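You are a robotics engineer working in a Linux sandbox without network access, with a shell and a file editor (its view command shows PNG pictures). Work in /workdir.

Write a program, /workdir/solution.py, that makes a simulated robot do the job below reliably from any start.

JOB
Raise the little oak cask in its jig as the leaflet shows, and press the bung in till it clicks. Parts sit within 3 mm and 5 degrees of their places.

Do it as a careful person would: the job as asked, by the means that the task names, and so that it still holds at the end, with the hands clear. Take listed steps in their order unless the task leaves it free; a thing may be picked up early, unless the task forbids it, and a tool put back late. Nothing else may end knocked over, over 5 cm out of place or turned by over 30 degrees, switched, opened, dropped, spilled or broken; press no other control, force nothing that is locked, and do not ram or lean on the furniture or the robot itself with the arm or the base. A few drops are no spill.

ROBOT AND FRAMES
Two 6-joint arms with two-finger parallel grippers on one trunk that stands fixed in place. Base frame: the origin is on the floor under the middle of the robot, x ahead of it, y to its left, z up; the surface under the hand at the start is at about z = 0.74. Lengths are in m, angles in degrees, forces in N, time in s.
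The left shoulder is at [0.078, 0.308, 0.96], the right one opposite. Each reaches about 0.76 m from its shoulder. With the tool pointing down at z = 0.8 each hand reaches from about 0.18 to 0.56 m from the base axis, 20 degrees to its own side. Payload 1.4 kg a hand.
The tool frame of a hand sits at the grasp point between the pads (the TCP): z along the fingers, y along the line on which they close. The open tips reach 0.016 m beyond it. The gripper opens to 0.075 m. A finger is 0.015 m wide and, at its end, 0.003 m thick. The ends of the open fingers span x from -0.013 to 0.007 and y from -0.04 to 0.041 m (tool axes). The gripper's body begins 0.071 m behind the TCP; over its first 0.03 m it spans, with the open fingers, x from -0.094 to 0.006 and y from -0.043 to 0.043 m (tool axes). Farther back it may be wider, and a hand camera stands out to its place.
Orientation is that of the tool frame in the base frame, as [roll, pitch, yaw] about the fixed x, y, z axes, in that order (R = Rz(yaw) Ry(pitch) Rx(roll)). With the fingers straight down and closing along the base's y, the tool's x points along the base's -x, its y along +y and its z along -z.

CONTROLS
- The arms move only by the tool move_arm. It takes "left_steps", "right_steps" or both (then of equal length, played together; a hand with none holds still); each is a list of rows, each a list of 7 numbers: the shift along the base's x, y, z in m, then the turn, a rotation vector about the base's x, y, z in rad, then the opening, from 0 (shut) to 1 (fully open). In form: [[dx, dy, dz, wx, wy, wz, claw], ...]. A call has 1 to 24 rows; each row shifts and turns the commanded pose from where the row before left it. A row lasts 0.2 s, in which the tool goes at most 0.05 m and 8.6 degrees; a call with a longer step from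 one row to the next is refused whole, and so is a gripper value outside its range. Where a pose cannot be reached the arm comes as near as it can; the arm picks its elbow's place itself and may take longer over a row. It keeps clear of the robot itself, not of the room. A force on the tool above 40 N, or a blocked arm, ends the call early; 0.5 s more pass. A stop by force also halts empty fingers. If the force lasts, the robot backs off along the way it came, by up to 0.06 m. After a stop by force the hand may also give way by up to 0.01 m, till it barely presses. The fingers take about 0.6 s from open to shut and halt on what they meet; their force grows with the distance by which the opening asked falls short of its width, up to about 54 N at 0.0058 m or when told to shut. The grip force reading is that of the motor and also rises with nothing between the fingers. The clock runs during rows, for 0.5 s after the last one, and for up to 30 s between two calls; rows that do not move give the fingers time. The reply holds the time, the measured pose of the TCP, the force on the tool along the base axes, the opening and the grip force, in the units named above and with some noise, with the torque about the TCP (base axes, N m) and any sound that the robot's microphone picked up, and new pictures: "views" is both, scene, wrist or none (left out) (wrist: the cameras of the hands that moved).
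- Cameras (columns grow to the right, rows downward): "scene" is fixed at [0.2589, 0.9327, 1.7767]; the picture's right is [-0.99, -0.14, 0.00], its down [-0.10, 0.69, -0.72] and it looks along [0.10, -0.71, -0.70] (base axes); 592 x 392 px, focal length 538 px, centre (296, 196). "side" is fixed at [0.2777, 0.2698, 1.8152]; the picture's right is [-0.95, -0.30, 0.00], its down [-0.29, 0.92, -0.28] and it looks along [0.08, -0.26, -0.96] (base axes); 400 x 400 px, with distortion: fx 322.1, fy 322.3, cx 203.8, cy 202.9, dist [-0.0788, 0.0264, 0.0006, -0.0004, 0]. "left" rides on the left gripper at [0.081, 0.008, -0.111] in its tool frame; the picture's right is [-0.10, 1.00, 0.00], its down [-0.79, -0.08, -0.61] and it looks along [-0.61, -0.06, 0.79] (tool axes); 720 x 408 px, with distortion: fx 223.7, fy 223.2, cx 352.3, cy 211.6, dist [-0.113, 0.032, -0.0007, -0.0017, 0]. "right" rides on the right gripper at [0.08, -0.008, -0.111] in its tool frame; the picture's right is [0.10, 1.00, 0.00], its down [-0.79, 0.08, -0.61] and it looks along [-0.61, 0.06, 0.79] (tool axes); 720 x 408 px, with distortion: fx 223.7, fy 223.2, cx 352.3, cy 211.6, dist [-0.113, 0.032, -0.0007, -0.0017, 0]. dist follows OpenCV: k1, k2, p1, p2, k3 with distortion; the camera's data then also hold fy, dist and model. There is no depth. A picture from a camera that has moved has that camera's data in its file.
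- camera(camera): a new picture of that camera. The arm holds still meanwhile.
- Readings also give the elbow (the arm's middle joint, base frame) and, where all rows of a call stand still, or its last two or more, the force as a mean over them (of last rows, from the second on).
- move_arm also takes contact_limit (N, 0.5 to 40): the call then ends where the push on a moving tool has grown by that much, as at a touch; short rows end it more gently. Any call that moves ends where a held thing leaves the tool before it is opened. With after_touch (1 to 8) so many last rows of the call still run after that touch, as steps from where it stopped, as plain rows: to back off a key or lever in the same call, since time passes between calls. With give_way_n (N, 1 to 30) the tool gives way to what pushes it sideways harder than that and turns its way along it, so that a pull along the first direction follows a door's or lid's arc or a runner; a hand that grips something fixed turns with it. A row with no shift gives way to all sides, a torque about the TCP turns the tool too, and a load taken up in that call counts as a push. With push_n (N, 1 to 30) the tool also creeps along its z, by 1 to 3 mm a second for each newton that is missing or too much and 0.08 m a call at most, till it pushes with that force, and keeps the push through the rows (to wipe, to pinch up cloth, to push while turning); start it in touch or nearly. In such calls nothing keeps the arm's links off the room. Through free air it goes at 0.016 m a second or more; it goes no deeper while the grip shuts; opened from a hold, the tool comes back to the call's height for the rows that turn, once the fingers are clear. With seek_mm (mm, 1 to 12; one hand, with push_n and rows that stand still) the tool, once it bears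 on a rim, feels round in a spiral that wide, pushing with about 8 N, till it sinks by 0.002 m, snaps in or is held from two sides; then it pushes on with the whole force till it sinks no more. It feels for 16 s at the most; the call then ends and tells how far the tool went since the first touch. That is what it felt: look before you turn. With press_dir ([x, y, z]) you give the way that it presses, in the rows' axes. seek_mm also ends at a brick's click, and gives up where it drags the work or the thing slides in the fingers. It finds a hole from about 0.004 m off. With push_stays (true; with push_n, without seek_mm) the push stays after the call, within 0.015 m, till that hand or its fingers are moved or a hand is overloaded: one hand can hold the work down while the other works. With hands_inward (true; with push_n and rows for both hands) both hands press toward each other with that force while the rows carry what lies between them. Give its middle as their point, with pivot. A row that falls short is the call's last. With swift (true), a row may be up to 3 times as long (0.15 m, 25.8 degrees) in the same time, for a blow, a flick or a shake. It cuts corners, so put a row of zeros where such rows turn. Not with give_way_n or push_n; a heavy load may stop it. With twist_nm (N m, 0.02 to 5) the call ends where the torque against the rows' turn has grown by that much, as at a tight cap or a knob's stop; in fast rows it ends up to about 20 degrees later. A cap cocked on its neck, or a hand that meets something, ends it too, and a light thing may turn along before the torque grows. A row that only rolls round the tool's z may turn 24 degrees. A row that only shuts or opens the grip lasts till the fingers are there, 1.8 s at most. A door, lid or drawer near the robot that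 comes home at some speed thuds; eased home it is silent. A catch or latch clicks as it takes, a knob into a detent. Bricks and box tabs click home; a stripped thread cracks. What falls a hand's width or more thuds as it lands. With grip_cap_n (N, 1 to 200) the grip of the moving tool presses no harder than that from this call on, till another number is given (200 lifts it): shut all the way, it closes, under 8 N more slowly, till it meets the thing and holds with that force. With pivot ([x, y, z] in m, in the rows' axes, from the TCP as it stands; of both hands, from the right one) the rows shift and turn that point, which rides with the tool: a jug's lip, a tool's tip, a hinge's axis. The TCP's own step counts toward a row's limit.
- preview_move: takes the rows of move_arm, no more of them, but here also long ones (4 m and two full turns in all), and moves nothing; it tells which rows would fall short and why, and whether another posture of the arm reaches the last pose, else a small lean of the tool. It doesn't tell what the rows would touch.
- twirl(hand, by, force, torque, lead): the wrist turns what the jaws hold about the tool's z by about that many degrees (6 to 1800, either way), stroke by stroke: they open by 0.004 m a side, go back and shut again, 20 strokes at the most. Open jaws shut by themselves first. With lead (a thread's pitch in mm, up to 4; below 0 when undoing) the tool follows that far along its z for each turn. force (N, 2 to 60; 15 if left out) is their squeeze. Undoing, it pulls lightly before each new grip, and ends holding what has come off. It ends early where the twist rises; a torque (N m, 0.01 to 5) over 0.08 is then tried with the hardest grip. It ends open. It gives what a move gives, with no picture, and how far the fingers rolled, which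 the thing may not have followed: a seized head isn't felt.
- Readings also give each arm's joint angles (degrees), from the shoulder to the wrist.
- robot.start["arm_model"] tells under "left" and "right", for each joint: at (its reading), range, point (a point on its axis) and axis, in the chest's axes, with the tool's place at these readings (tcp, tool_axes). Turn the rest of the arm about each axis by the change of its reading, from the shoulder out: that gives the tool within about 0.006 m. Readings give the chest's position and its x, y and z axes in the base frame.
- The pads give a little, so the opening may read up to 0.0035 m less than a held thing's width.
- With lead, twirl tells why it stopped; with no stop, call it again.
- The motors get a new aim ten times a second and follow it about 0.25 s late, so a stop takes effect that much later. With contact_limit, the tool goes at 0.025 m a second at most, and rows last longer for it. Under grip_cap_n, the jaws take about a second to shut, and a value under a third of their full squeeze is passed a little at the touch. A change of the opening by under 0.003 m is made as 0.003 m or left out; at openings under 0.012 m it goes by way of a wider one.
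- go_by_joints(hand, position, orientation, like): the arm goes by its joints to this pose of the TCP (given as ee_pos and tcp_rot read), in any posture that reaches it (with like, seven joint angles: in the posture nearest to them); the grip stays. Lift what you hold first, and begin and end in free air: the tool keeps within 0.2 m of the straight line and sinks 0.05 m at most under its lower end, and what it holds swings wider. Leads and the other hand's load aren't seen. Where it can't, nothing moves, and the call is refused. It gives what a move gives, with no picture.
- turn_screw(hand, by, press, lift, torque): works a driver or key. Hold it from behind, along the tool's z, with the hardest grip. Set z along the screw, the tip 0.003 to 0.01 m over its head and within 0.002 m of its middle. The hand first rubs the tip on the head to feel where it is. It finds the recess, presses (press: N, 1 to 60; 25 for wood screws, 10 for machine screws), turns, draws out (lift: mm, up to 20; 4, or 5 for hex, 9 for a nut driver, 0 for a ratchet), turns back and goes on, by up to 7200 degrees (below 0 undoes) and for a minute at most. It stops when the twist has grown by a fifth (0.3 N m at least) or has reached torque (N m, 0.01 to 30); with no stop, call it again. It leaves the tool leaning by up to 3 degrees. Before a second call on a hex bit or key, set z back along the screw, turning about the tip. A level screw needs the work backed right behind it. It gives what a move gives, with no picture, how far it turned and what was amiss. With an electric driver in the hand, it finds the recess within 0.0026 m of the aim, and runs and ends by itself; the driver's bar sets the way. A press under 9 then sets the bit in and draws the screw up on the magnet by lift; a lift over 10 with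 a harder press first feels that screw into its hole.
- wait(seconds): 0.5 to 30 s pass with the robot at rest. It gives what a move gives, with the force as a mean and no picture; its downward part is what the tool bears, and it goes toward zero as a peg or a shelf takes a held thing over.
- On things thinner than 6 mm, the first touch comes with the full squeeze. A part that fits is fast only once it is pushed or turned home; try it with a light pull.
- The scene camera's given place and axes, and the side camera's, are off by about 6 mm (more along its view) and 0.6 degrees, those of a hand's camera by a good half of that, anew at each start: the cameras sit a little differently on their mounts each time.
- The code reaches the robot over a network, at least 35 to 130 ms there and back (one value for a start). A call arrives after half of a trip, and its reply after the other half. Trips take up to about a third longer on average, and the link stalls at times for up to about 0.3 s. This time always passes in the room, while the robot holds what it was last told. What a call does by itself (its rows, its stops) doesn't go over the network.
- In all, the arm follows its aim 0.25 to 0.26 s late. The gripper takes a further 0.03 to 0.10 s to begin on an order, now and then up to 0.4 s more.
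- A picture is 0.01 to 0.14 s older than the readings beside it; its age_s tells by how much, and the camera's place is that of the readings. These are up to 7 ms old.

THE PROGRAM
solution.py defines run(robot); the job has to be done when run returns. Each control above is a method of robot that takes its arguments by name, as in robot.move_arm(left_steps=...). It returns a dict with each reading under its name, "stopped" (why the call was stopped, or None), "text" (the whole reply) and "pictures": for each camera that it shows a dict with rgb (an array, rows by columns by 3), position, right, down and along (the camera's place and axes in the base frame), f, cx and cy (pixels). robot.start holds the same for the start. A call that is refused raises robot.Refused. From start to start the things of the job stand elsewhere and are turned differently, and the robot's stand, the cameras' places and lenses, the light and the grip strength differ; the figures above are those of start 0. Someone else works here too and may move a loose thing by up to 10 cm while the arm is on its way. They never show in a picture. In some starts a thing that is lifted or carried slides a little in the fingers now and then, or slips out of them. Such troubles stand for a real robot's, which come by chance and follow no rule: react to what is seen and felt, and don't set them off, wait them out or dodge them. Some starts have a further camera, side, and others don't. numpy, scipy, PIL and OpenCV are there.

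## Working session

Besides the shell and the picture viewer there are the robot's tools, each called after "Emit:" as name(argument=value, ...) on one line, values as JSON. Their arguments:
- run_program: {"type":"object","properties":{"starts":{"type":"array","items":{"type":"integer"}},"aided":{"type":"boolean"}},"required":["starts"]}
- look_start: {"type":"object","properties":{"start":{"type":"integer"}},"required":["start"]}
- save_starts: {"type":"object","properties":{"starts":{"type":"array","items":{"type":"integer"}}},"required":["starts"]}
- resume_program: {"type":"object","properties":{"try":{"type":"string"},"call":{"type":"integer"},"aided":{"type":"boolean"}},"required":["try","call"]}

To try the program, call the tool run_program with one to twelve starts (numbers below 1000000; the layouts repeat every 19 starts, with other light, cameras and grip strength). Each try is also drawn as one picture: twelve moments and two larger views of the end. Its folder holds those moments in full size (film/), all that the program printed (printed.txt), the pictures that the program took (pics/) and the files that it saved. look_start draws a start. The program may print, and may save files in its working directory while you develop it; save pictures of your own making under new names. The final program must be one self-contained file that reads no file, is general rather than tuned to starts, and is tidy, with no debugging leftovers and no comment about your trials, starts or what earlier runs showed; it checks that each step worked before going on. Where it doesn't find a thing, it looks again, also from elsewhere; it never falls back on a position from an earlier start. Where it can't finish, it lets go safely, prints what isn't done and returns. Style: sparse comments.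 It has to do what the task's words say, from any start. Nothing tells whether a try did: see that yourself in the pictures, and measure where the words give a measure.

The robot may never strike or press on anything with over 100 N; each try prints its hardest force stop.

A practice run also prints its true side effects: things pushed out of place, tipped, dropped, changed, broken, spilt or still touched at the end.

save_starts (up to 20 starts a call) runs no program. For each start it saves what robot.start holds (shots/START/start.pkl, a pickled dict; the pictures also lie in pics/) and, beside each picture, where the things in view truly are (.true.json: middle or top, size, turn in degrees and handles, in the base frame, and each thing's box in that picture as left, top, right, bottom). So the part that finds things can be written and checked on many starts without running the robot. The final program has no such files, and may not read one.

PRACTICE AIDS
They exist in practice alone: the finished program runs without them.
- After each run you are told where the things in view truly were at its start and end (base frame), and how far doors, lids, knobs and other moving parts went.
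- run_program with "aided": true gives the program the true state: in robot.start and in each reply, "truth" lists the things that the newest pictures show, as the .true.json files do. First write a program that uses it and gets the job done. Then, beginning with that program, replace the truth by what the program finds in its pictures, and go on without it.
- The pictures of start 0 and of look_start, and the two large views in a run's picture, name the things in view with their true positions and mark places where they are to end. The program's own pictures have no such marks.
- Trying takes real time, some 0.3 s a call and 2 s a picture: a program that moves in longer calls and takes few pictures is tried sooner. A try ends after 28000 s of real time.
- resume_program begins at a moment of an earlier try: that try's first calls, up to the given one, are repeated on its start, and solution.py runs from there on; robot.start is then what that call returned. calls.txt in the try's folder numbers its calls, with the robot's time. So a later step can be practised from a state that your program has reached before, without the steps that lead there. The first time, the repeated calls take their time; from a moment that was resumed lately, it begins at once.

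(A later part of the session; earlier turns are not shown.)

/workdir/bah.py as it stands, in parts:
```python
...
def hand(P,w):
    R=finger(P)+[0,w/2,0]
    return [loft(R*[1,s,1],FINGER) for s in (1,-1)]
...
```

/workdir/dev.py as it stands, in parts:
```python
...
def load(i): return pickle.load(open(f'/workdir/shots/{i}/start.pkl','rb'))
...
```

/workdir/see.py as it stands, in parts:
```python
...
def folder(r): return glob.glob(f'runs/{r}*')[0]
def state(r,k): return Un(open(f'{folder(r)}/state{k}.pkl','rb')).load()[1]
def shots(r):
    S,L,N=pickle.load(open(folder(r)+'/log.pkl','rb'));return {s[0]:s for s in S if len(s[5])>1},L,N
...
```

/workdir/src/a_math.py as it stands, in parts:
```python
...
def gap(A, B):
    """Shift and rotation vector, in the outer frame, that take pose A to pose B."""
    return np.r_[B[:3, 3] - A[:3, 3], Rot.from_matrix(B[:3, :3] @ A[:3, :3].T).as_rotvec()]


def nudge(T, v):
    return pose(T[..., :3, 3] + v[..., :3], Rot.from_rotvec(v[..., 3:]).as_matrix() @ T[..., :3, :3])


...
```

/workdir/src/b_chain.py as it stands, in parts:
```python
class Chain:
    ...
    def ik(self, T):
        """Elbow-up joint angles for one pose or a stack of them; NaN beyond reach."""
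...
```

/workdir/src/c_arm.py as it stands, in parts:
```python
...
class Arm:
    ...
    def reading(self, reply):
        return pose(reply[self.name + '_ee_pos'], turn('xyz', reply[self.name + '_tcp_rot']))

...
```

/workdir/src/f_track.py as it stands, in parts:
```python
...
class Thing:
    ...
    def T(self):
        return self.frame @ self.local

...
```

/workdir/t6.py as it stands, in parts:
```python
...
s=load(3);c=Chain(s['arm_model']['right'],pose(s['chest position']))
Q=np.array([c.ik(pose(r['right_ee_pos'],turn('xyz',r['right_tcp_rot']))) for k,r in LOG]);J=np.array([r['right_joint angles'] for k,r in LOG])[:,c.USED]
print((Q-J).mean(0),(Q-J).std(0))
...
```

```bash
cd /workdir; sed -n '/STEP 13/,$p' runs/021_start1/notes.txt; echo ======; sed -n '/STEP 13/,$p' runs/021_start9/notes.txt
```

```text
546 STEP 13 ('chest hoop',) 168
546 plan 0.006814 right large hoop [ 405.2 -261.6] lean 30 [  0.   0. 110.]
562 grip large hoop [ 0.9 -0.  -0.5  0.  -0.1  0. ] 0.0007
564 held large hoop 0.9431 350 0.0007 [ 58.3   3.5  25.3 109.8 110.8 -29.4]
564 way [0.] [  0.   0. 130.] [  0.   0. 130.] [  0.   0. 130.] [65.5 62.4 58.9]
567 held large hoop 0.9751 336 0.0007 [ 58.1   3.5  25.1 107.  108.4 -33.1]
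569 leans before [ 1.7  2.2  1.4  0.9  0.2 -0.1  0.9  0.9  1.3] [0.7 0.6] 52.55 54.91 [0.8 1.  1.  0.9 0.9 0.9 0.9 0.9 1. ]
578 stair (0, 5, 0) [ 0.5 -0.8 -0.7 -0.   0.2 -0.5] 0.9769
588 stair (0, -5, 0) [ 0.1 -0.1 -0.4  0.8  0.4 -0.7] 0.9515
588 leans around [1.2 2.3 1.4 0.9 0.1 0.7 1.  1.  0.9] [0.5 0.4] 52.76 55 [0.9 1.  0.9 0.9 0.8 0.9 1.  0.9 1. ]
595 stair (0.8, -6, 0) [-0.1  0.   0.4  0.8  0.2 -0.9] 0.9627
595 leans last [ 1.5  2.5  1.3  0.8 -0.3  0.7  0.9  1.   1.1] [0.6 0.5] 52.9 55.18 [0.9 0.9 0.9 0.9 1.  0.9 1.  0.9 0.9]
599 let go large hoop 0.9013 172 [ 0.1  0.1  0.   0.1  0.  -0.1]
601 examined chest hoop 0.9021 211 [-0.1  0.1  0.1] 0.08851
601 leans examined [ 1.   1.5  0.9  0.9 -0.3 -1.2  0.7  0.7  0.9] [0.6 0.4] 52.28 54.67 [0.9 1.  1.  0.9 0.9 1.  0.9 0.9 1. ]
601 STEP 14 ('top hoop',) 180
601 plan 0.001783 right small hoop [ 409.3 -410.1] lean 25 [  -0.   -0. -120.]
616 grip small hoop [-0.1 -0.   0.6 -0.   0.2 -0. ] 0.0007
618 held small hoop 0.9672 246 0.0007 [  53.6   -5.1   28.3 -114.2  113.4   26.8]
618 way [0.] [  0.   0. -80.] [  0.   0. -80.] [  0.   0. -80.] [56.9 53.  48.6]
621 held small hoop 0.9529 186 0.0007 [  53.8   -5.1   28.4 -114.5  113.7   27.4]
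623 leans before [ 1.2  1.5  0.9  1.2  0.  -1.5  0.9  0.9  0.8] [0.5 0.4] 52.68 54.94 [1.  1.  1.  0.8 0.8 0.9 0.8 0.7 1. ]
635 stair (-1.5, 9, 3) [ 0.5  0.2  0.1 -1.1 -0.  -0.2] 0.9486
641 stair (-1.5, 2.5, 3) [-0.1 -0.2  0.8 -2.1 -0.7 -0.3] 0.8586
642 regained stave 0.4874 0.6355 [ 0.1  0.1  0.3 -0.  -0.  -0.5]
657 regained stave 0.6181 0.7824 [ 0.3 -0.   0.8 -0.1 -0.1 -0.1]
657 stair (1.5, 2, 3) [-0.1  0.2  0.6 -1.2  1.1 -0.1] 0.8807
671 stair (0.8, -4, 1.5) [ 0.1  0.  -1.2 -1.5 -1.7  0.1] 0.9421
675 stair (0.3, -7, 0.5) [ 0.7  0.  -1.  -2.2 -1.3 -0.5] 0.9594
675 leans last [ 1.8  1.3  0.8  0.2  2.1 -0.1  1.5  1.6  0.8] [ 0.  -0.1] 53.54 55.72 [1.  1.  1.  0.8 0.9 0.9 0.8 0.8 1. ]
679 regained stave 0.6364 0.8859 [-0.1 -0.  -0.4 -0.3  0.  -0.7]
679 let go small hoop 0.8477 249 [-0.1  0.4  0.   0.   0.   0.1]
681 examined top hoop 0.8381 271 [ 0.4 -0.   0.1] 0.01723
681 leans examined [ 1.6  0.6  0.7  0.6 -0.2  0.   0.7  1.   0.2] [0.6 0.1] 52.22 54.55 [0.8 0.9 1.  0.8 0.9 0.9 0.9 0.9 0.8]
681 STEP 15 () 197
681 plan 0.006308 right head [ 372.8 -109.5] lean 30 [  0.   0. -60.]
696 grip head [-0.3 -0.  -0.3 -0.   0.3  0. ] 0.0388
698 held head 0.9554 277 0.0388 [  -0.1   -3.9   34.8 -110.5  110.6   29.3]
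698 way [0.] [  0.   0. -60.] [  0.   0. -60.] [  0.   0. -60.] [59.1 55.2 50.7]
700 held head 0.9338 279 0.0388 [  -0.1   -3.8   34.9 -110.4  110.3   29.5]
707 regained stave 0.6364 0.7619 [-0.   0.2  0.1 -0.3  0.2  0.1]
707 stair 13 [ 0.2  0.1 -0.3  0.  -0.2  0.2] 0.8938
712 stair 4 [ 0.3  0.3 -0.9 -0.6 -0.3  0.1] 0.8898
716 let go head 0.9729 267 [0.  0.7 0.1 0.  0.  0.1]
718 examined head 0.9431 267 [0.5 0.6 0.1] 0.03062
718 leans examined [ 0.7  0.2  0.8  0.7  1.2  0.3  1.4  0.5 -0.1] [-0.3 -0.2] 52.54 54.9 [0.  0.  0.  0.6 0.9 0.9 0.9 0.  0. ]
718 STEP 16 () 211
718 plan 0.02508 right bung [ 505.6 -459.4] lean 35 [  -0.   -0. -110.]
728 grip bung [ 1.3 -0.   0.8  0.   0.5 -0. ] 0.026
730 held bung 0.941 55 0.026 [   0.2   -5.4   38.2 -107.9  108.7   33.6]
730 way [0.] [0. 0. 0.] [0. 0. 0.] [0. 0. 0.] [63.8 59.4 54.3]
733 held bung 0.9665 57 0.026 [   0.2   -6.    38.8 -108.   109.4   33.3]
740 stair 20 [ 0.9 -0.6 -0.2 -0.2 -0.6 -0.7] 0.9624
749 stair 10 [-1.2  1.2  1.1 -0.6 -0.4 -0.5] 0.978
753 let go bung 0.7557 48 [ 0.3  0.3  1.8 -1.7  0.5 -0. ]
753 STEP 17 () 218
753 touch right 0.03262 35
765 bung [ 0.1  1.   6.  -8.6  0.7 -0. ]
767 press 5 [-0.7, -0.6, 5.5] [540.8 -47.3 948.7] [27.9 39.6 61.6 42.1 89.6 -1.7] False
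768 press 10 [2.7, 1.7, 11.0] [544.4 -44.9 944.8] [28.  40.  62.2 40.4 89.6 -1.7] False
769 setback stopped in row 4 (right hand): the arm was blocked (hand on something outside); the commanded pose is now the measured one
769 touch right 0.0326 35
772 regained head 0.5465 0.948 [-3.3 -1.7  1.8 -0.3 -0.   0.8]
776 bung [-0.2  4.9  4.1 -8.  -0.4 -0.6]
778 press 5 [-1.6, -1.1, 5.9] [536.2 -47.1 949.6] [27.7 39.1 62.3 42.7 89.  -1.5] False
779 press 10 [0.8, -0.3, 10.6] [537.8 -45.6 946.2] [27.7 39.4 62.6 41.8 89.  -1.5] False
780 setback stopped in row 4 (right hand): the arm was blocked (hand on something outside); the commanded pose is now the measured one
780 touch right 0.03273 35
793 bung [-0.3  4.1  5.1 -7.4 -1.  -0.7]
795 press 5 [0.4, 1.1, 6.4] [530.8 -49.1 951.3] [27.6 38.5 62.4 44.2 88.4 -1.5] False
796 press 10 [0.7, 0.4, 12.2] [528.8 -48.8 948.4] [27.7 38.7 62.6 44.5 88.2 -1.5] False
797 press 15 [-0.1, 0.2, 17.9] [527.3 -49.1 945.2] [27.7 38.8 63.  44.4 88.  -1.5] False
798 setback stopped in row 4 (right hand): the arm was blocked (hand on something outside); the commanded pose is now the measured one
798 touch right 0.03277 35
808 bung [-0.2  3.7  4.5 -5.7 -3.8 -0.7]
810 press 5 [-0.7, 0.9, 8.8] [531.9 -47.9 950.6] [27.8 38.  63.8 42.4 88.  -1.9] False
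811 press 10 [-2.0, -1.0, 13.1] [530.1 -47.9 948.2] [27.8 38.2 63.9 42.8 87.8 -1.9] False
812 press 15 [-1.8, -1.2, 18.8] [528.4 -48.  945.6] [27.9 38.3 64.2 42.9 87.8 -1.9] False
813 setback stopped in row 4 (right hand): the arm was blocked (hand on something outside); the commanded pose is now the measured one
813 FAIL Failed('too many setbacks') [('attempt', 1646)]
======
594 STEP 13 ('chest hoop',) 167
594 plan 0.001432 right large hoop [ 414.1 -256.9] lean 25 [ -0.  -0. -90.]
604 grip large hoop [ 0.5 -0.  -0.3  0.   0.1  0. ] 0.0003
606 held large hoop 0.9103 318 0.0003 [  58.8   -3.9   24.9 -113.9  115.1   29.2]
606 way [0.] [  0.   0. -80.] [  0.   0. -80.] [  0.   0. -80.] [61.1 57.7 53.9]
609 held large hoop 0.9775 318 0.0003 [  58.5   -3.7   24.6 -113.9  115.4   29.4]
611 leans before [ 1.3  1.4  0.8  1.1  2.9 -1.   0.6  1.7  1.2] [-0.6  0. ] 54 56.14 [1.  0.8 1.  0.9 0.9 1.  0.9 0.8 1. ]
619 stair (0, 5, 0) [-0.7  0.3 -0.1  0.3 -0.2  0.4] 0.9646
626 stair (0, -5, 0) [ 0.1  0.8  1.1 -0.6 -0.8 -0.1] 0.8797
626 leans around [ 1.2  1.3  1.3  1.3  2.5 -0.7  0.6  0.8  1. ] [-0.5  0.5] 53.46 55.69 [1.  1.  0.9 1.  0.9 0.9 0.9 1.  0.9]
639 stair (0.8, -6, 0) [-1.1  0.1  0.5 -0.4 -0.1 -0.9] 0.9057
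639 leans last [ 0.8  0.9  0.8  1.1  2.5 -0.6  0.9  1.1  0.8] [-0.6  0. ] 53.35 55.55 [1.  1.  1.  1.  0.9 0.8 1.  0.9 1. ]
643 let go large hoop 0.841 155 [ 0.1 -0.5  0.  -0.   0.  -0. ]
645 examined chest hoop 0.8871 198 [-0.5 -0.   0. ] 0.08038
645 leans examined [ 0.8  0.8  0.4  1.2 -1.   0.1  0.4  0.7  0.4] [0.2 0.2] 52.27 54.63 [0.9 1.  0.9 0.9 1.  1.  1.  0.9 0.9]
645 STEP 14 ('top hoop',) 179
645 plan 0.0007741 right small hoop [ 382.5 -439.3] lean 25 [ 0.  0. 70.]
655 grip small hoop [-0.1  0.  -0.3  0.  -0.1 -0. ] 0.001
657 held small hoop 0.9599 319 0.001 [ 53.4   3.4  27.4 112.7 112.1 -25.9]
657 way [0.] [  0.   0. 130.] [  0.   0. 130.] [  0.   0. 130.] [57.8 54.2 50.1]
660 held small hoop 0.9739 256 0.001 [ 53.3   3.3  27.4 110.2 110.1 -29.3]
662 leans before [ 1.3  1.1  0.4  1.  -1.4 -0.   0.7  1.2  1. ] [0.6 0.2] 52.38 54.8 [0.9 0.9 1.  0.6 0.8 0.9 0.9 0.9 1. ]
666 stair (-1.5, 9, 3) [ 1.5  0.1  1.7  5.8  1.  -3. ] 0.9708
669 stair (-1.5, 2.5, 3) [ 0.8  1.1  0.6  7.1  0.7 -3.1] 0.9293
673 stair (1.5, 2, 3) [-0.  -0.9  2.2  6.1 -0.  -2.9] 0.8988
674 regained stave 0.576 0.7253 [-0.6  0.6 -0.1  0.5  0.2  1. ]
679 stair (0.8, -4, 1.5) [-0.8  0.6 -0.   6.3 -0.9 -2.3] 0.9593
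680 stair (0.3, -7, 0.5) [-0.3  0.9  2.   7.2 -1.9 -2.3] 0.9485
680 leans last [ 1.   1.   0.4  0.1 -0.7 -0.1  1.1  0.9  1.2] [ 0.8 -0.1] 52.17 54.53 [0.9 1.  0.8 0.6 0.7 0.7 1.  1.  1. ]
684 let go small hoop 0.8913 243 [-0.4 -0.6  0.  -0.   0.   0.2]
686 examined top hoop 0.9293 229 [0.8 0.1 0. ] 0.03056
686 leans examined [ 0.9  0.8  0.2  0.3 -0.8 -0.2  0.9  0.9  0.9] [ 0.7 -0.1] 51.95 54.32 [0.8 0.5 0.9 0.8 0.7 0.9 0.9 0.9 1. ]
686 STEP 15 () 194
686 plan 0.006655 right head [ 427.1 -120.3] lean 30 [  0.   0. 120.]
695 grip head [ 1.3 -0.  -1.1  0.   0.5  0. ] 0.0391
697 held head 0.9322 287 0.0391 [ -0.    1.7  34.3 109.8 109.9 -29.9]
697 way [0.] [  0.   0. 120.] [  0.   0. 120.] [  0.   0. 120.] [62.2 58.7 54.6]
700 held head 0.9189 279 0.0391 [ -0.    1.6  34.4 109.3 109.9 -30.2]
712 regained stave 0.5896 0.7827 [-0.8 -0.1  0.4  0.1  0.2 -0.8]
712 stair 13 [-0.8 -1.1  0.5 -0.9  0.3  0.3] 0.8944
717 stair 4 [ 1.5  0.  -1.8  0.1 -0.4 -0.3] 0.9036
721 let go head 0.9347 263 [ 1.4 -0.6  0.   0.  -0.  -0.3]
723 examined head 0.9204 259 [-0.2  1.5  0.1] 0.03952
723 leans examined [ 0.2  0.5  0.4  1.4 -0.4  0.1  1.6  0.4  0.2] [-0.3 -0.1] 52.71 55.06 [0.  0.  0.  0.7 0.  0.  0.8 0.  0. ]
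723 STEP 16 () 209
723 plan 0.007248 right bung [ 494.7 -462.3] lean 30 [  -0.   -0. -110.]
733 grip bung [ 1.5  0.  -0.2  0.   0.2  0. ] 0.0262
735 held bung 0.9341 57 0.0262 [   0.2   -4.5   37.7 -110.4  111.    29.4]
735 way [0.] [  0.   0. 180.] [  0.   0. 180.] [  0.   0. 180.] [55.5 50.3 43.9]
738 held bung 0.9796 58 0.0262 [   0.2   -4.8   38.4 -110.7  111.9   28.5]
742 stair 20 [-0.3 -0.4 -1.4  0.2 -0.1 -0. ] 0.8983
748 stair 10 [-0.2  1.4  0.3 -0.2 -0.1 -0.1] 0.9318
752 let go bung 0.7923 48 [ 0.1  0.1  0.1 -1.1  3.  -0. ]
752 STEP 17 () 215
752 touch right 0.03255 35
764 bung [   0.    -1.4    6.8    3.4    7.9 -179.6]
766 press 5 [1.6, 0.3, 6.4] [541.5 -50.6 951. ] [28.5 36.1 66.9 39.2 89.4 -4.8] False
767 press 10 [0.7, 0.0, 12.6] [539.8 -50.9 947.2] [28.5 36.3 67.2 39.3 89.3 -4.8] False
768 press 15 [1.8, 1.4, 16.6] [535.2 -52.1 940.3] [28.6 36.6 67.9 39.8 89.  -4.7] False
769 setback stopped in row 4 (right hand): the arm was blocked (hand on something outside); the commanded pose is now the measured one
769 touch right 0.03263 35
772 regained bung 0.238 0.9744 [-0.5  0.3 -6.8  2.  -4.3 -0. ]
776 bung [   0.4   -1.5   -0.9    1.4   -2.  -179.3]
778 press 5 [-2.5, -1.2, 7.8] [538.6 -51.8 943.9] [28.6 36.9 66.8 40.1 89.2 -4.9] False
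779 press 10 [-2.4, -2.1, 13.5] [537.1 -52.2 941.3] [28.6 37.1 66.8 40.4 89.1 -4.9] False
780 press 15 [-2.6, -2.0, 19.0] [536.4 -51.9 939.3] [28.7 37.6 66.3 41.  89.  -4.9] False
781 setback stopped in row 4 (right hand): the arm was blocked (hand on something outside); the commanded pose is now the measured one
781 touch right 0.018 30
801 bung [   0.1   -1.2   -1.     0.3   -1.4 -179.5]
803 press 5 [-2.1, -1.7, 8.4] [542.5 -51.7 943.9] [28.6 42.1 56.8 48.4 89.6 -5.2] False
804 press 10 [-0.7, -2.7, 15.1] [541.9 -52.  941.9] [28.6 42.3 56.8 48.6 89.5 -5.2] False
805 press 15 [-1.6, -0.9, 20.8] [540.  -52.2 938. ] [28.6 43.1 56.1 49.7 89.4 -5.2] False
806 press 20 [-2.4, -1.3, 25.2] [539.2 -51.8 931.2] [28.7 44.3 55.2 50.5 89.3 -5.2] False
807 setback stopped in row 3 (right hand): the arm was blocked (hand on something outside); the commanded pose is now the measured one
807 touch right 0.01806 30
818 bung [   0.1   -1.    -0.9    0.5   -0.7 -179.7]
820 press 5 [-1.9, -1.5, 8.7] [542.1 -49.3 944.1] [28.7 42.7 55.7 49.2 89.5 -4.9] False
821 press 10 [-3.8, -2.6, 15.8] [541.2 -49.5 941.7] [28.7 43.  55.7 49.5 89.4 -4.9] False
822 press 15 [-3.8, -2.4, 21.4] [540.4 -49.5 939.5] [28.7 43.8 54.5 50.7 89.3 -4.8] False
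823 press 20 [-2.4, -2.2, 25.1] [538.8 -49.7 931.2] [28.7 45.2 53.5 51.8 89.1 -4.9] False
824 setback stopped in row 3 (right hand): the arm was blocked (hand on something outside); the commanded pose is now the measured one
824 FAIL Failed('too many setbacks') [('attempt', 1646)]
```

```bash
cd /workdir && sed -n '/STEP 13/,$p' runs/021_start2/notes.txt; echo ======; sed -n '/STEP 13/,$p' runs/021_start5/notes.txt; echo =====;  sed -n '/STEP 4/,$p' runs/021_start7/notes.txt; echo =====;  sed -n '/STEP 4/,$p' runs/021_start3/notes.txt; grep -h setback runs/021*/notes.txt
```

```text
594 STEP 13 ('chest hoop',) 148
594 plan 0.0003365 right large hoop [ 410.2 -248.4] lean 25 [ -0.  -0. -90.]
604 grip large hoop [-0.3 -0.  -0.3 -0.   0.1 -0. ] 0.0009
606 held large hoop 0.862 343 0.0009 [  58.4   -3.9   24.2 -110.9  115.8   27.4]
606 way [0.] [  0.   0. -80.] [  0.   0. -80.] [  0.   0. -80.] [62.1 58.8 55. ]
609 held large hoop 0.955 343 0.0009 [  58.    -3.9   23.9 -110.4  116.2   27.7]
611 leans before [ 1.2  1.9  2.   1.6  3.3 -0.1  0.9  1.   1. ] [-0.9  0.6] 54.06 56.23 [1.  0.9 0.9 1.  0.8 0.9 0.9 0.9 0.8]
618 stair (0, 5, 0) [-0.4 -0.5 -0.   0.1 -0.  -1. ] 0.9415
629 stair (0, -5, 0) [-0.9  0.2  0.6 -0.8 -0.9 -0.2] 0.8615
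629 leans around [ 1.6  2.   2.4  1.9  2.7 -0.7  0.5  1.   1.2] [-0.5  0.9] 53.91 56.08 [0.9 0.9 0.9 1.  0.9 0.8 0.9 1.  0.9]
633 stair 0 [ 0.9  0.1  1.8  0.  -0.7 -0.7] 0.88
633 leans pushed [ 0.9  1.7  2.2  0.6  1.4 -0.9  0.5  0.7  0.6] [-0.1  0.8] 52.91 55.17 [0.8 0.9 1.  0.8 0.8 0.8 0.9 1.  0.9]
642 regained stave 0.5297 0.8303 [-1.   1.4  0.6  1.2  0.6 -0.7]
650 stair (0.8, -6, 0) [-0.1 -2.5 -2.3 -1.8 -0.3  0.4] 0.9271
650 leans last [ 1.2  1.5  1.8  1.5 -0.  -0.7  0.6  0.7  0.9] [0.4 0.7] 52.76 55.09 [1.  0.9 1.  0.9 0.8 0.9 0.9 1.  1. ]
654 let go large hoop 0.9133 168 [-0.1 -0.2  0.  -0.   0.   0.4]
656 examined chest hoop 0.7851 202 [-0.2  0.3  0.1] 0.1
656 leans examined [ 1.2  1.4  1.4  1.1 -0.3 -0.6 -2.1  1.2  0.9] [0.8 0.8] 52.49 54.82 [0.9 1.  1.  0.9 0.9 0.9 0.9 0.9 1. ]
656 STEP 14 ('top hoop',) 161
656 plan 0.0005155 right small hoop [ 376.2 -411.2] lean 25 [ 0.  0. 80.]
665 grip small hoop [ 1.2 -0.   0.1  0.   0.1 -0. ] 0.0005
667 held small hoop 0.7549 360 0.0005 [ 53.6   2.3  27.2 111.3 115.4 -29.8]
667 way [0.] [  0.   0. 130.] [  0.   0. 130.] [  0.   0. 130.] [59.9 56.4 52.4]
670 held small hoop 0.8466 317 0.0005 [ 53.7   2.1  27.4 112.  116.4 -28.8]
672 leans before [ 1.4  1.5  1.4  1.1 -0.3 -0.6 -2.2  1.   0.9] [0.8 0.9] 52.42 54.7 [0.8 1.  1.  0.8 0.9 0.9 0.8 1.  1. ]
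679 stair (-1.5, 9, 3) [ 0.2  0.1 -0.8  0.3  0.1  0.4] 0.781
694 stair (-1.5, 2.5, 3) [ 0.4 -0.5  0.4  1.1 -0.4 -0.6] 0.8804
711 stair (1.5, 2, 3) [ 1.3 -3.   8.3  2.5 -0.8 -1.2] 0.8851
718 stair (0.8, -4, 1.5) [-0.5 -0.9 -2.3  5.4 -2.6 -2. ] 0.933
719 stair (0.3, -7, 0.5) [-0.1 -1.2 -0.5  5.5 -3.7 -1.9] 0.9287
719 leans last [ 0.2  0.5  0.6  0.5 -0.3 -0.8 -1.2 -0.7  0.1] [0.1 0.9] 51.42 53.89 [0.9 0.9 0.9 0.6 1.  1.  0.8 1.  1. ]
721 setback a pose was out of reach
721 FAIL Failed('no way to take a part to its place') [('attempt', 1642), ('hoop', 1549), ('carry', 1459), ('fetch', 1435)]
======
544 STEP 13 ('chest hoop',) 160
544 plan 0.0007175 right large hoop [ 405.5 -243.9] lean 25 [  0.   0. 110.]
554 grip large hoop [-0.3 -0.  -0.2 -0.   0.2  0. ] 0
554 setback the grip has missed
557 dropped large hoop [ 406.2 -243.5  741.3] [ 405.  -244.2  740.1]
559 plan 0.0007322 right large hoop [ 404.5 -243. ] lean 25 [  0.   0. 110.]
568 grip large hoop [ 0.2  0.   0.3 -0.   0.1  0. ] 0
568 setback the grip has missed
571 dropped large hoop [ 404.  -243.1  740.2] [ 404.1 -242.6  740.1]
573 plan 0.0007131 right large hoop [ 404.3 -243.2] lean 25 [  0.   0. 110.]
582 grip large hoop [ 0.5 -0.   0.1 -0.  -0.1 -0. ] 0
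582 setback the grip has missed
585 dropped large hoop [ 404.1 -242.1  740.6] [ 404.2 -242.6  740.1]
587 plan 0.0007464 right large hoop [ 404.4 -243.3] lean 25 [  0.   0. 110.]
596 grip large hoop [-0.9 -0.  -0.1  0.  -0.1  0. ] 0
596 setback the grip has missed
599 dropped large hoop [ 405.6 -242.   741.5] [ 404.1 -242.7  740.2]
601 FAIL Failed('too many setbacks') [('attempt', 1646)]
=====
142 STEP 4 (20,) 56
142 plan 3.683 left stave [511.6 315. ] lean 44 [0.  1.8 0. ]
156 grip stave [-0.2 -0.  -0.1 -0.   0.1  0. ] 0.0087
159 held stave 0.9696 105 0.0087 [ -0.7   3.2 143.8 102.9 100.3 -40.7]
159 way [0.7] [-4.  0.  0.] [-5.5  0.   0. ] [-14.   0.   0.] [38.1 40.4 61.1]
162 held stave 0.9742 138 0.0087 [ -0.7   3.2 143.6 101.6 100.5 -39.8]
175 stair 21 [-0.8 -0.7  0.  -1.2 -1.   0.7] 0.9598
180 stair 13 [ 1.   0.8 -0.8 -0.7 -0.9  0.9] 0.9417
186 stair 6 [-0.2  1.2  0.1 -0.4 -0.6  0.4] 0.9033
186 floor [ 0.1 -0.1] [ 0.3 -0.5 -0. ] [-0.4  0.1 -4. ] [ 0.7  1.1 36.2]
190 let go stave 0.9282 107 [ 0.6  0.6 -0.  -0.8  1.3  2.1]
190 STEP 5 (60,) 75
190 plan 2.274 right stave [511.6  90.9] lean 53 [ 0.  -1.5  0. ]
224 grip stave [ 2.   0.   0.1  0.   0.  -0. ] 0.0084
227 held stave 0.9736 186 0.0084 [ -0.6   1.1 143.9  96.5  93.8 -48.5]
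227 way [0.3] [-0.9 -1.5 -0. ] [-0.8 -1.5  3.6] [ 0.4 -4.  11. ] [46.  50.9 62.1]
230 held stave 0.9762 190 0.0084 [ -0.7   1.  143.9  96.9  93.8 -47.9]
232 regained small hoop 0.5232 0.6465 [ 0.1  0.1 -0.1 -0.  -0.3 -0.1]
248 regained bottom 0.3643 1 [-0.7 -3.1  1.4 -5.6  4.5  2.2]
256 stair 21 [20.  -9.5 27.4  0.9  0.5  3.9] 0.9873
266 regained stave 0.2415 0.9867 [ 0.4  5.7 -0.7 -1.2  0.2  2.1]
266 stair 13 [ 39.8 -10.8  21.7  -1.9  -8.5   2.7] 0.9867
276 stair 6 [ 49.9 -22.3  33.4  -3.1  -8.4   3.6] 0.9671
276 floor [-0.9 -0.3] [ 0.4 -0.4 -0.1] [-0.4 -2.3 -3.1] [ 1.2  0.2 36.1]
276 setback the stave does not go into the groove
277 FAIL TypeError("unsupported operand type(s) for +: 'float' and 'NoneType'") [('attempt', 1642), ('stand', 1513), ('fetch', 1431)]
=====
148 STEP 4 (20,) 85
148 plan 2.848 left stave [507.4 314.7] lean 44 [0.  1.8 0. ]
158 grip stave [ 0.5 -0.   1.1 -0.  -0.2 -0. ] 0.0084
160 setback stopped in row 6 (left hand): the held thing left the tool; the commanded pose is now the measured one
163 dropped stave [511.7 316.4 794.9] [507.4 314.7 748. ]
166 plan 2.894 left stave [507.6 315.8] lean 44 [0.  1.8 0. ]
169 regained stave 0.2391 0.6767 [-4.4 -0.1  0.1  4.5  6.3 -1.5]
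169 setback a pose was out of reach
169 plan 4.609 left stave [503.  315.6] lean 38 [0.  4.8 0. ]
173 regained stave 0.6053 0.9774 [-1.   0.7  2.2 -3.   1.5  1.5]
177 setback a pose was out of reach
177 plan 5.791 left stave [501.8 316.4] lean 38 [0.  7.8 0. ]
189 grip stave [ 0.4  0.   1.8 -0.   0.6  0. ] 0.0084
192 held stave 0.9486 125 0.0081 [ -0.8   3.2 147.4 105.9 103.7 -35.8]
192 way [1.] [-4.  -1.5 -0.1] [-5.5 -1.5 -0.1] [-14.   -4.   -0.5] [35.8 37.9 64.8]
193 setback stopped in row 11 (left hand): the held thing left the tool; the commanded pose is now the measured one
195 FAIL Halted('a pose was out of reach') [('attempt', 1645), ('recover', 1324), ('through', 830)]
769 setback stopped in row 4 (right hand): the arm was blocked (hand on something outside); the commanded pose is now the measured one
780 setback stopped in row 4 (right hand): the arm was blocked (hand on something outside); the commanded pose is now the measured one
798 setback stopped in row 4 (right hand): the arm was blocked (hand on something outside); the commanded pose is now the measured one
813 setback stopped in row 4 (right hand): the arm was blocked (hand on something outside); the commanded pose is now the measured one
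813 FAIL Failed('too many setbacks') [('attempt', 1646)]
721 setback a pose was out of reach
160 setback stopped in row 6 (left hand): the held thing left the tool; the commanded pose is now the measured one
169 setback a pose was out of reach
177 setback a pose was out of reach
193 setback stopped in row 11 (left hand): the held thing left the tool; the commanded pose is now the measured one
554 setback the grip has missed
568 setback the grip has missed
582 setback the grip has missed
596 setback the grip has missed
601 FAIL Failed('too many setbacks') [('attempt', 1646)]
95 setback stopped in row 7 (left hand): the held thing left the tool; the commanded pose is now the measured one
276 setback the stave does not go into the groove
84 setback it has been moved
769 setback stopped in row 4 (right hand): the arm was blocked (hand on something outside); the commanded pose is now the measured one
781 setback stopped in row 4 (right hand): the arm was blocked (hand on something outside); the commanded pose is now the measured one
807 setback stopped in row 3 (right hand): the arm was blocked (hand on something outside); the commanded pose is now the measured one
824 setback stopped in row 3 (right hand): the arm was blocked (hand on something outside); the commanded pose is now the measured one
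824 FAIL Failed('too many setbacks') [('attempt', 1646)]
```

View /workdir/runs/021_start9/film.png

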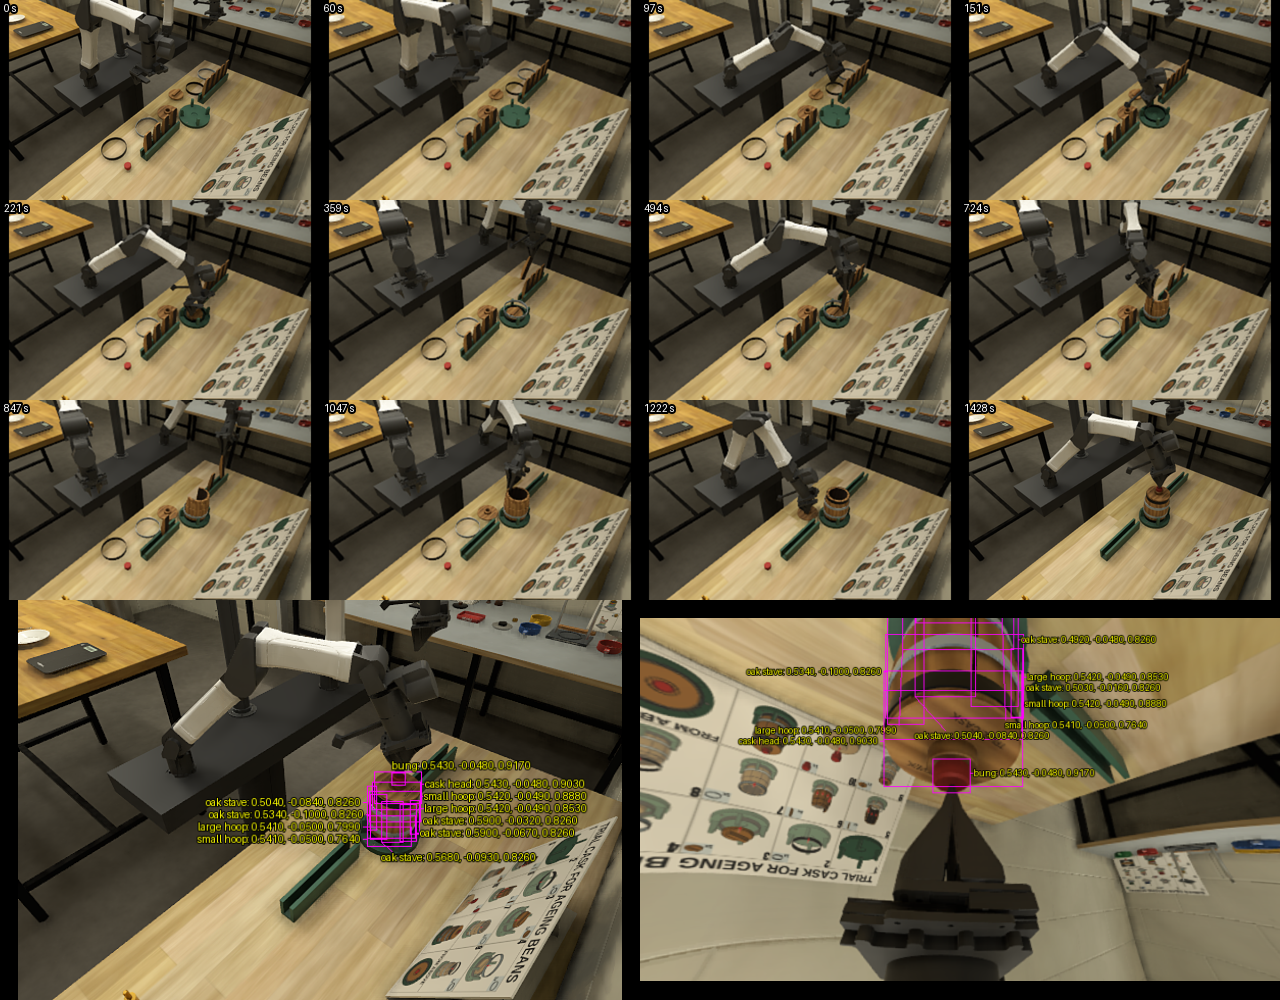

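```bash
cd /workdir && export OMP_NUM_THREADS=1 && python3 - <<'E'
from see import *
for r in ('021_start9','021_start1'):
    S,L,N=shots(r)
    for i,(k,a) in enumerate(L):
        if 'text' in a: print(r,i+1,a['text'][:600].replace('\n',' | '))
S,L,N=shots('021_start7')
for i in range(228,262):
    k,a=L[i]; print(i+1,len(k['right_steps']),k.get('views'),np.array(a['right_ee_pos'])*1000,a['right_ft_force'],np.array(a['right_joint angles'])[[0,1,3,4,5,6]],a['stopped'])
E
python3 see.py 021_start7 "230,232,240,244,248,256" - 0 2
```

```text
229 15 None [554.7 -14.5 967.7] [-3.8, -5.3, -2.1] [ 38.9  42.5  60.9  38.6 133.2  52. ] None
230 1 wrist [554.7 -14.4 967.7] [-3.9, -4.6, -2.3] [ 39.   42.5  60.8  38.6 133.2  52. ] None
231 10 None [559.8  -6.  930.2] [-3.6, -4.7, -1.6] [ 40.4  54.   47.2  49.5 138.8  61.7] None
232 1 wrist [559.8  -6.  930.3] [-4.7, -5.2, -1.7] [ 40.4  54.   47.2  49.5 138.9  61.7] None
233 3 None [563.8  -5.4 925.7] [-2.6, -2.7, -1.9] [ 40.2  55.9  44.8  50.4 139.   61.7] None
234 3 None [560.   -8.9 925.1] [0.3, -0.3, -1.5] [ 40.1  55.9  44.4  52.2 138.8  61.7] None
235 3 None [564.4  -6.1 936.9] [-5.7, -4.8, -1.3] [ 40.   55.9  42.2  53.  138.8  63. ] None
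236 3 None [564.5  -5.6 924.6] [-2.5, -2.9, -1.2] [ 40.   58.3  39.8  54.7 138.7  63.3] None
237 3 None [567.9  -5.6 943.6] [-4.5, -5.5, -1.4] [ 39.9  58.4  36.1  56.8 139.3  63.3] None
238 3 None [570.3  -4.1 940.7] [-4.4, -2.6, -1.6] [ 39.9  61.3  30.9  59.6 139.2  63.2] None
239 3 None [572.3  -2.3 941.3] [-2.3, -1.9, -0.8] [ 39.9  66.5  20.3  65.7 139.2  63.3] None
240 1 wrist [572.3  -2.4 941.4] [-1.9, -1.5, -0.9] [ 39.9  66.5  20.2  65.7 139.2  63.3] None
241 4 None [567.1  -3.6 920. ] [0.5, 0.2, -0.6] [ 39.9  70.6  15.7  69.5 138.2  63.3] None
242 3 None [567.1  -3.6 920. ] [-0.4, -0.6, 0.2] [ 39.9  70.6  15.7  69.5 138.2  63.3] None
243 3 None [565.5  -5.6 923.2] [-2.8, -2.6, -1.4] [ 39.9  67.5  21.3  67.2 138.6  63.8] None
244 4 None [570.5  -4.4 931.7] [-0.2, 1.3, -1.2] [ 39.8  64.   27.2  62.4 139.   64.6] None
245 3 None [570.3  -3.1 936.2] [3.7, 3.9, 0.4] [ 39.8  63.6  27.   62.4 138.5  63.9] None
246 3 None [569.2  -3.2 936.8] [1.8, 2.8, -0.5] [ 39.8  61.7  30.5  60.3 138.1  63.3] None
247 3 None [568.3  -3.6 937. ] [2.8, 3.9, -0.4] [ 39.7  59.5  34.7  57.4 137.8  62.6] None
248 1 wrist [568.4  -3.7 937.1] [4.0, 4.9, -0.2] [ 39.7  59.5  34.7  57.4 137.8  62.6] None
249 3 None [569.2  -4.7 932.4] [0.2, 0.8, -1.8] [ 39.7  59.4  36.2  56.1 138.3  62.4] None
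250 3 None [569.9  -4.3 940.7] [-3.3, -2.0, -1.8] [ 39.7  59.3  34.6  57.  138.2  61.8] None
251 3 None [575.1   1.  970.9] [-4.5, -4.3, -2.0] [ 39.7  59.2  29.3  58.6 137.9  61.1] None
252 4 None [585.   10.4 994.3] [-2.0, -0.9, -0.5] [ 39.6  63.1  17.8  61.5 137.3  60.9] None
253 3 None [584.    6.6 976.9] [-1.2, 0.4, -1.5] [ 39.6  65.1  16.9  62.9 137.6  60.1] None
254 4 None [580.1   4.  959.7] [-1.0, -0.3, -1.5] [ 39.4  66.1  17.6  64.  136.8  59.7] None
255 4 None [580.    2.8 957.2] [-0.9, 0.1, 1.4] [ 39.3  65.4  19.4  63.1 136.9  59.5] None
256 1 wrist [580.1   2.7 957.3] [-1.3, -0.1, -0.3] [ 39.3  65.4  19.4  63.1 136.9  59.5] None
257 11 None [570.2  -2.2 958. ] [2.2, 1.9, 0.2] [ 40.3  50.8  49.7  44.4 140.5  64.3] None
258 1 wrist [570.2  -2.1 958. ] [2.7, 2.3, 1.0] [ 40.3  50.8  49.7  44.4 140.5  64.3] None
259 4 None [571.9  -1.9 957.6] [-3.2, -2.5, -2.0] [ 40.   50.8  49.6  44.  139.7  63.8] None
260 5 None [573.5  -1.3 959.1] [-1.6, -2.2, -1.2] [ 40.   50.8  49.5  43.6 139.6  63.5] None
261 5 None [573.7  -1.2 954.9] [-0.5, 0.8, -1.2] [ 40.   50.8  50.5  42.5 139.6  63.3] None
262 5 None [575.   -0.9 956.3] [-2.4, -2.6, -1.3] [ 40.   50.4  51.3  41.3 139.7  63. ] None
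```

View /workdir/v/a.png

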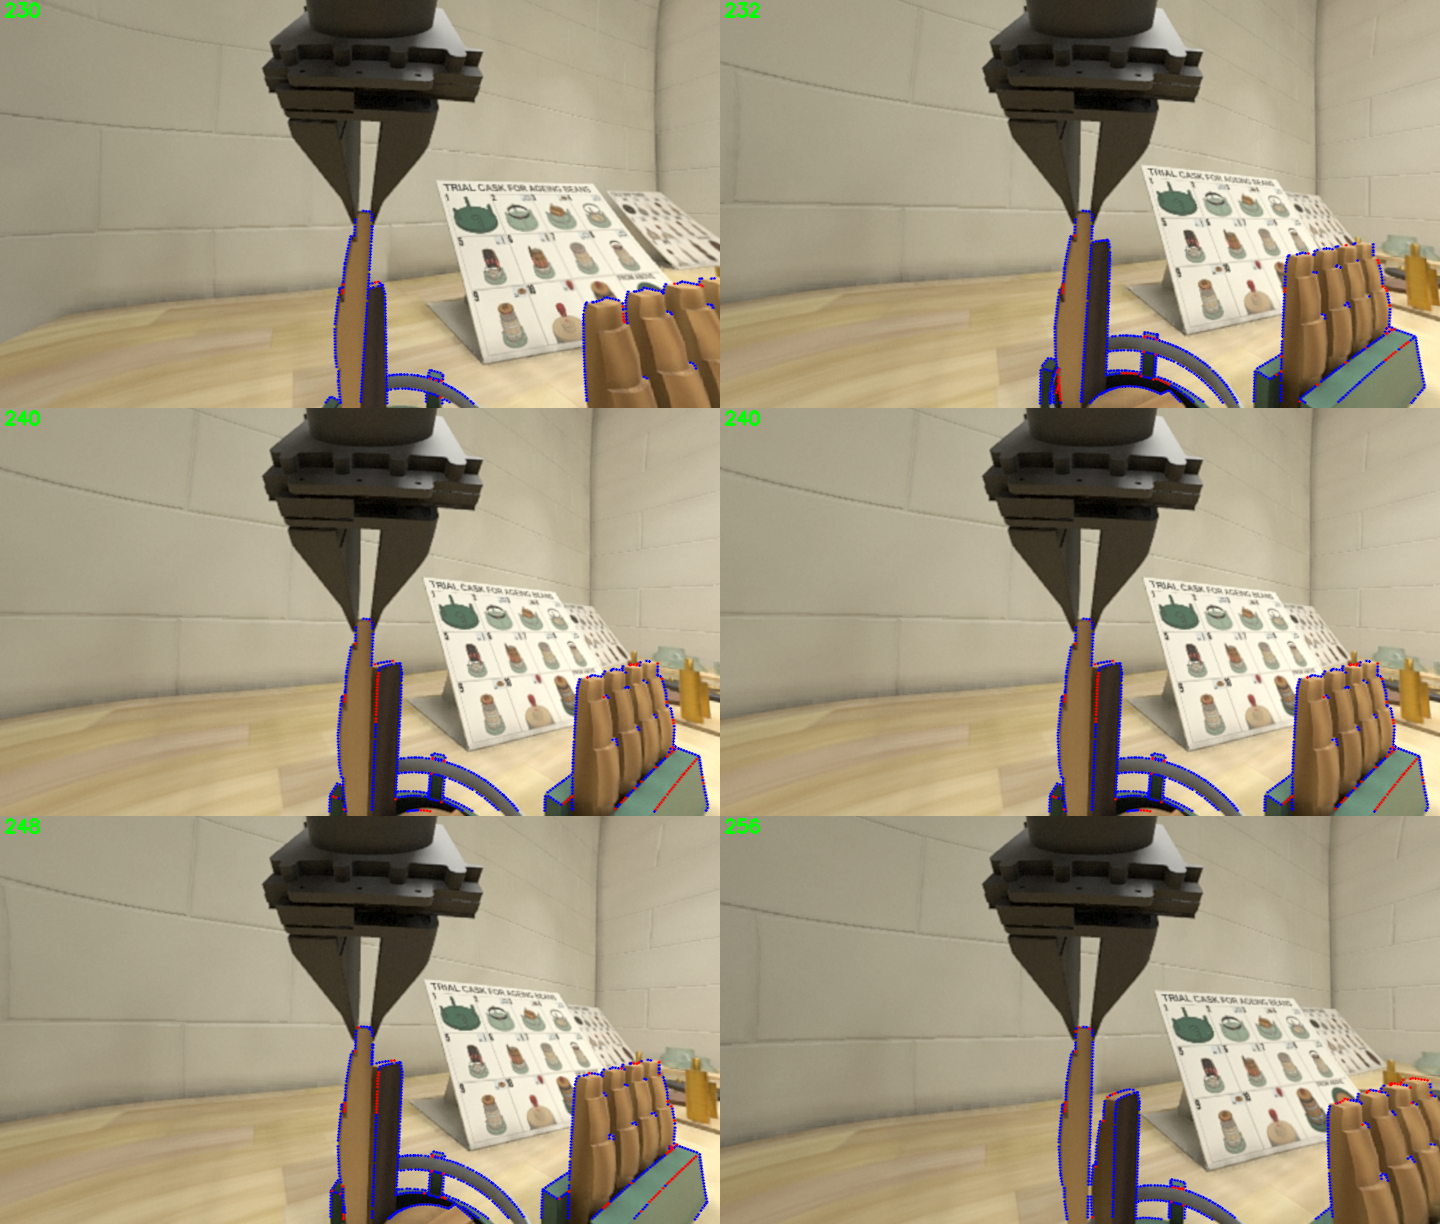

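```bash
cd /workdir && export OMP_NUM_THREADS=1 && cat > aims.py <<'E'
from see import *
np.set_printoptions(precision=1,suppress=True,linewidth=250)
r,a,b,h=sys.argv[1],int(sys.argv[2]),int(sys.argv[3]),sys.argv[4]
S,L,N=shots(r);job=state(r,0);hand=getattr(job,h);aim=hand.aim;T=pickle.load(open(folder(r)+'/taps.pkl','rb'));T={t[0]:t for t in T}
bias=getattr(state(r,1),h).bias
for i,(k,rep) in enumerate(L[:b]):
    if h+'_steps' not in k: continue
    qs=[]
    for row in k[h+'_steps']: aim=nudge(aim,np.array(row[:6]));qs.append(hand.chain.ik(nudge(aim,-bias)))
    if i+1>=a and not k.get('views'):
        print(i+1,'first',qs[0],'last',qs[-1],'got',np.array(rep[h+'_joint angles'])[[0,1,3,4,5,6]],'miss',gap(aim,hand.reading(rep))[:3]*1000, T[i+1][3] if i+1 in T else '')
    if rep['stopped']: aim=hand.reading(rep)
E
python3 aims.py 021_start7 224 250 right; grep -a -i -m5 "click" runs/021_start9/printed.txt runs/021_start9/calls.txt; sed -n 765,772p runs/021_start9/calls.txt | cut -c1-400
```

```text
224 first [ 32.   57.8  46.4  40.   46.6 -39.2] last [ 32.   57.8  46.4  40.   46.6 -39.2] got [ 31.7  58.3  47.   39.3  46.7 -38.9] miss [ 1.5 -2.3 -7.3] 
225 first [ 32.3  56.2  47.7  40.2  47.5 -38.3] last [ 32.7  53.4  45.9  41.9  48.6 -38. ] got [ 32.   55.4  47.3  40.9  47.8 -38. ] miss [  1.   -5.1 -26.1] 
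226 first [ 32.3  53.3  46.1  41.8  48.5 -38.7] last [ 32.9  52.3  40.6  47.6  49.2 -39.4] got [ 32.   54.   43.4  45.   48.7 -38.2] miss [  4.7  -5.7 -29.2] 
228 first [ 32.4  51.9  44.1  43.7  49.3 -37.6] last [37.8 41.4 58.  33.2 98.9 16.9] got [36.8 43.8 57.3 34.2 97.1 14.5] miss [  2.6  -5.6 -22.1] 
229 first [ 38.   41.   59.1  32.4 103.3  22.8] last [ 39.7  42.7  60.8  39.2 134.   51.1] got [ 38.9  42.5  60.9  38.6 133.2  52. ] miss [ 4.7 -2.8  1.5] 
231 first [ 39.3  43.6  59.6  39.5 134.2  52.6] last [ 41.   53.8  48.7  48.9 140.1  62.1] got [ 40.4  54.   47.2  49.5 138.8  61.7] miss [ 3.9 -1.   3.3] 
233 first [ 40.4  57.2  46.8  49.5 137.   61.7] last [ 40.4  53.9  46.9  49.5 138.8  61.7] got [ 40.2  55.9  44.8  50.4 139.   61.7] miss [ 2.9 -0.6 -8.3] [ 0.   0.3  0.   0.  -0.1  0. ]
234 first [ 40.2  51.5  44.4  54.2 136.7  61.7] last [ 40.2  54.9  44.4  51.2 138.8  61.7] got [ 40.1  55.9  44.4  52.2 138.8  61.7] miss [ -2.6  -3.3 -11. ] [ 0.  -0.4  0.   0.9 -0.3  0. ]
235 first [ 40.1  51.7  44.   52.2 137.   65.4] last [ 40.1  55.1  44.   52.2 138.9  63.2] got [ 40.   55.9  42.2  53.  138.8  63. ] miss [2.2 0.9 1.4] [ 0.  -0.2  0.   0.  -0.1  1.5]
236 first [ 40.   59.7  41.8  56.2 137.   63. ] last [ 40.   56.2  41.8  53.6 138.9  63. ] got [ 40.   58.3  39.8  54.7 138.7  63.3] miss [  1.    1.7 -10.6] [ 0.   0.7  0.   0.7 -0.1  0. ]
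237 first [ 40.   53.7  39.4  57.7 141.4  63.3] last [ 40.   57.3  39.4  55.3 139.2  63.3] got [ 39.9  58.4  36.1  56.8 139.3  63.3] miss [3.4 1.5 7.2] [ 0.  -0.4  0.   0.6  0.1  0. ]
238 first [ 40.   62.1  35.7  59.8 136.8  63.3] last [ 40.   58.8  35.7  57.5 139.   63.3] got [ 39.9  61.3  30.9  59.6 139.2  63.2] miss [ 3.7  1.7 -0.1] [ 0.   0.8  0.   0.7 -0.3  0. ]
239 first [ 39.9  64.6  30.5  63.  136.5  63.2] last [ 39.9  61.5  30.5  60.6 138.9  63.2] got [ 39.9  66.5  20.3  65.7 139.2  63.3] miss [4.  2.5 1.7] [ 0.   0.6  0.   1.  -0.3  0. ]
241 first [ 39.9  65.   27.7  64.2 137.1  63.4] last [ 39.9  66.9  22.   66.7 138.3  63.3] got [ 39.9  70.6  15.7  69.5 138.2  63.3] miss [ 1.4  1.4 -5.4] [ 0.   0.8  0.   1.  -1.   0. ]
242 first [ 39.9  65.2  22.   69.5 138.4  66.4] last [ 39.9  69.2  22.   69.5 138.4  64.4] got [ 39.9  70.6  15.7  69.5 138.2  63.3] miss [10.   8.8 19.7] [ 0.  -0.8  0.   0.   0.   1.1]
243 first [ 39.9  65.   22.   69.5 138.4  66.4] last [ 39.9  69.2  22.   69.5 138.4  64.3] got [ 39.9  67.5  21.3  67.2 138.6  63.8] miss [ 8.4  6.7 22.9] [ 0.  -0.8  0.   0.   0.   1.1]
244 first [ 39.9  64.8  24.4  67.2 139.6  66.2] last [ 39.9  66.6  22.   67.2 139.   65.3] got [ 39.8  64.   27.2  62.4 139.   64.6] miss [4.7 1.7 3.3] [ 0.  -0.4  0.   0.   0.1  1.5]
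245 first [ 39.8  63.6  26.8  65.3 135.7  64.6] last [ 39.8  63.6  26.8  63.3 138.5  64.6] got [ 39.8  63.6  27.   62.4 138.5  63.9] miss [1.8 1.2 0.2] [ 0.   0.   0.   0.8 -0.6  0. ]
246 first [ 39.8  66.6  26.6  65.4 135.7  63.9] last [ 39.8  63.7  26.6  63.2 138.4  63.9] got [ 39.8  61.7  30.5  60.3 138.1  63.3] miss [0.7 0.9 1. ] [ 0.   0.4  0.   0.8 -0.4  0. ]
247 first [ 39.8  65.1  30.1  63.  135.8  63.3] last [ 39.8  62.   30.1  60.9 138.2  63.3] got [ 39.7  59.5  34.7  57.4 137.8  62.6] miss [0.2 0.7 1.3] [ 0.   0.5  0.   0.6 -0.1  0. ]
249 first [ 39.7  63.1  34.3  60.8 140.3  62.6] last [ 39.7  59.8  34.3  58.3 138.4  62.6] got [ 39.7  59.4  36.2  56.1 138.3  62.4] miss [ 1.8  1.8 -3.9] [0.  0.6 0.  0.9 0.2 0. ]
250 first [ 39.7  59.   35.8  59.9 135.7  62.4] last [ 39.7  59.   35.8  57.1 138.2  62.4] got [ 39.7  59.3  34.6  57.  138.2  61.8] miss [2.6 1.5 3.6] [ 0.   0.   0.   1.  -0.2  0. ]
765 1343.6 s move_arm
766 1345.0 s move_arm
767 1346.4 s move_arm
768 1347.8 s move_arm
769 1349.7 s move_arm
770 1350.8 s move_arm
771 1353.0 s move_arm
772 1353.8 s move_arm
```

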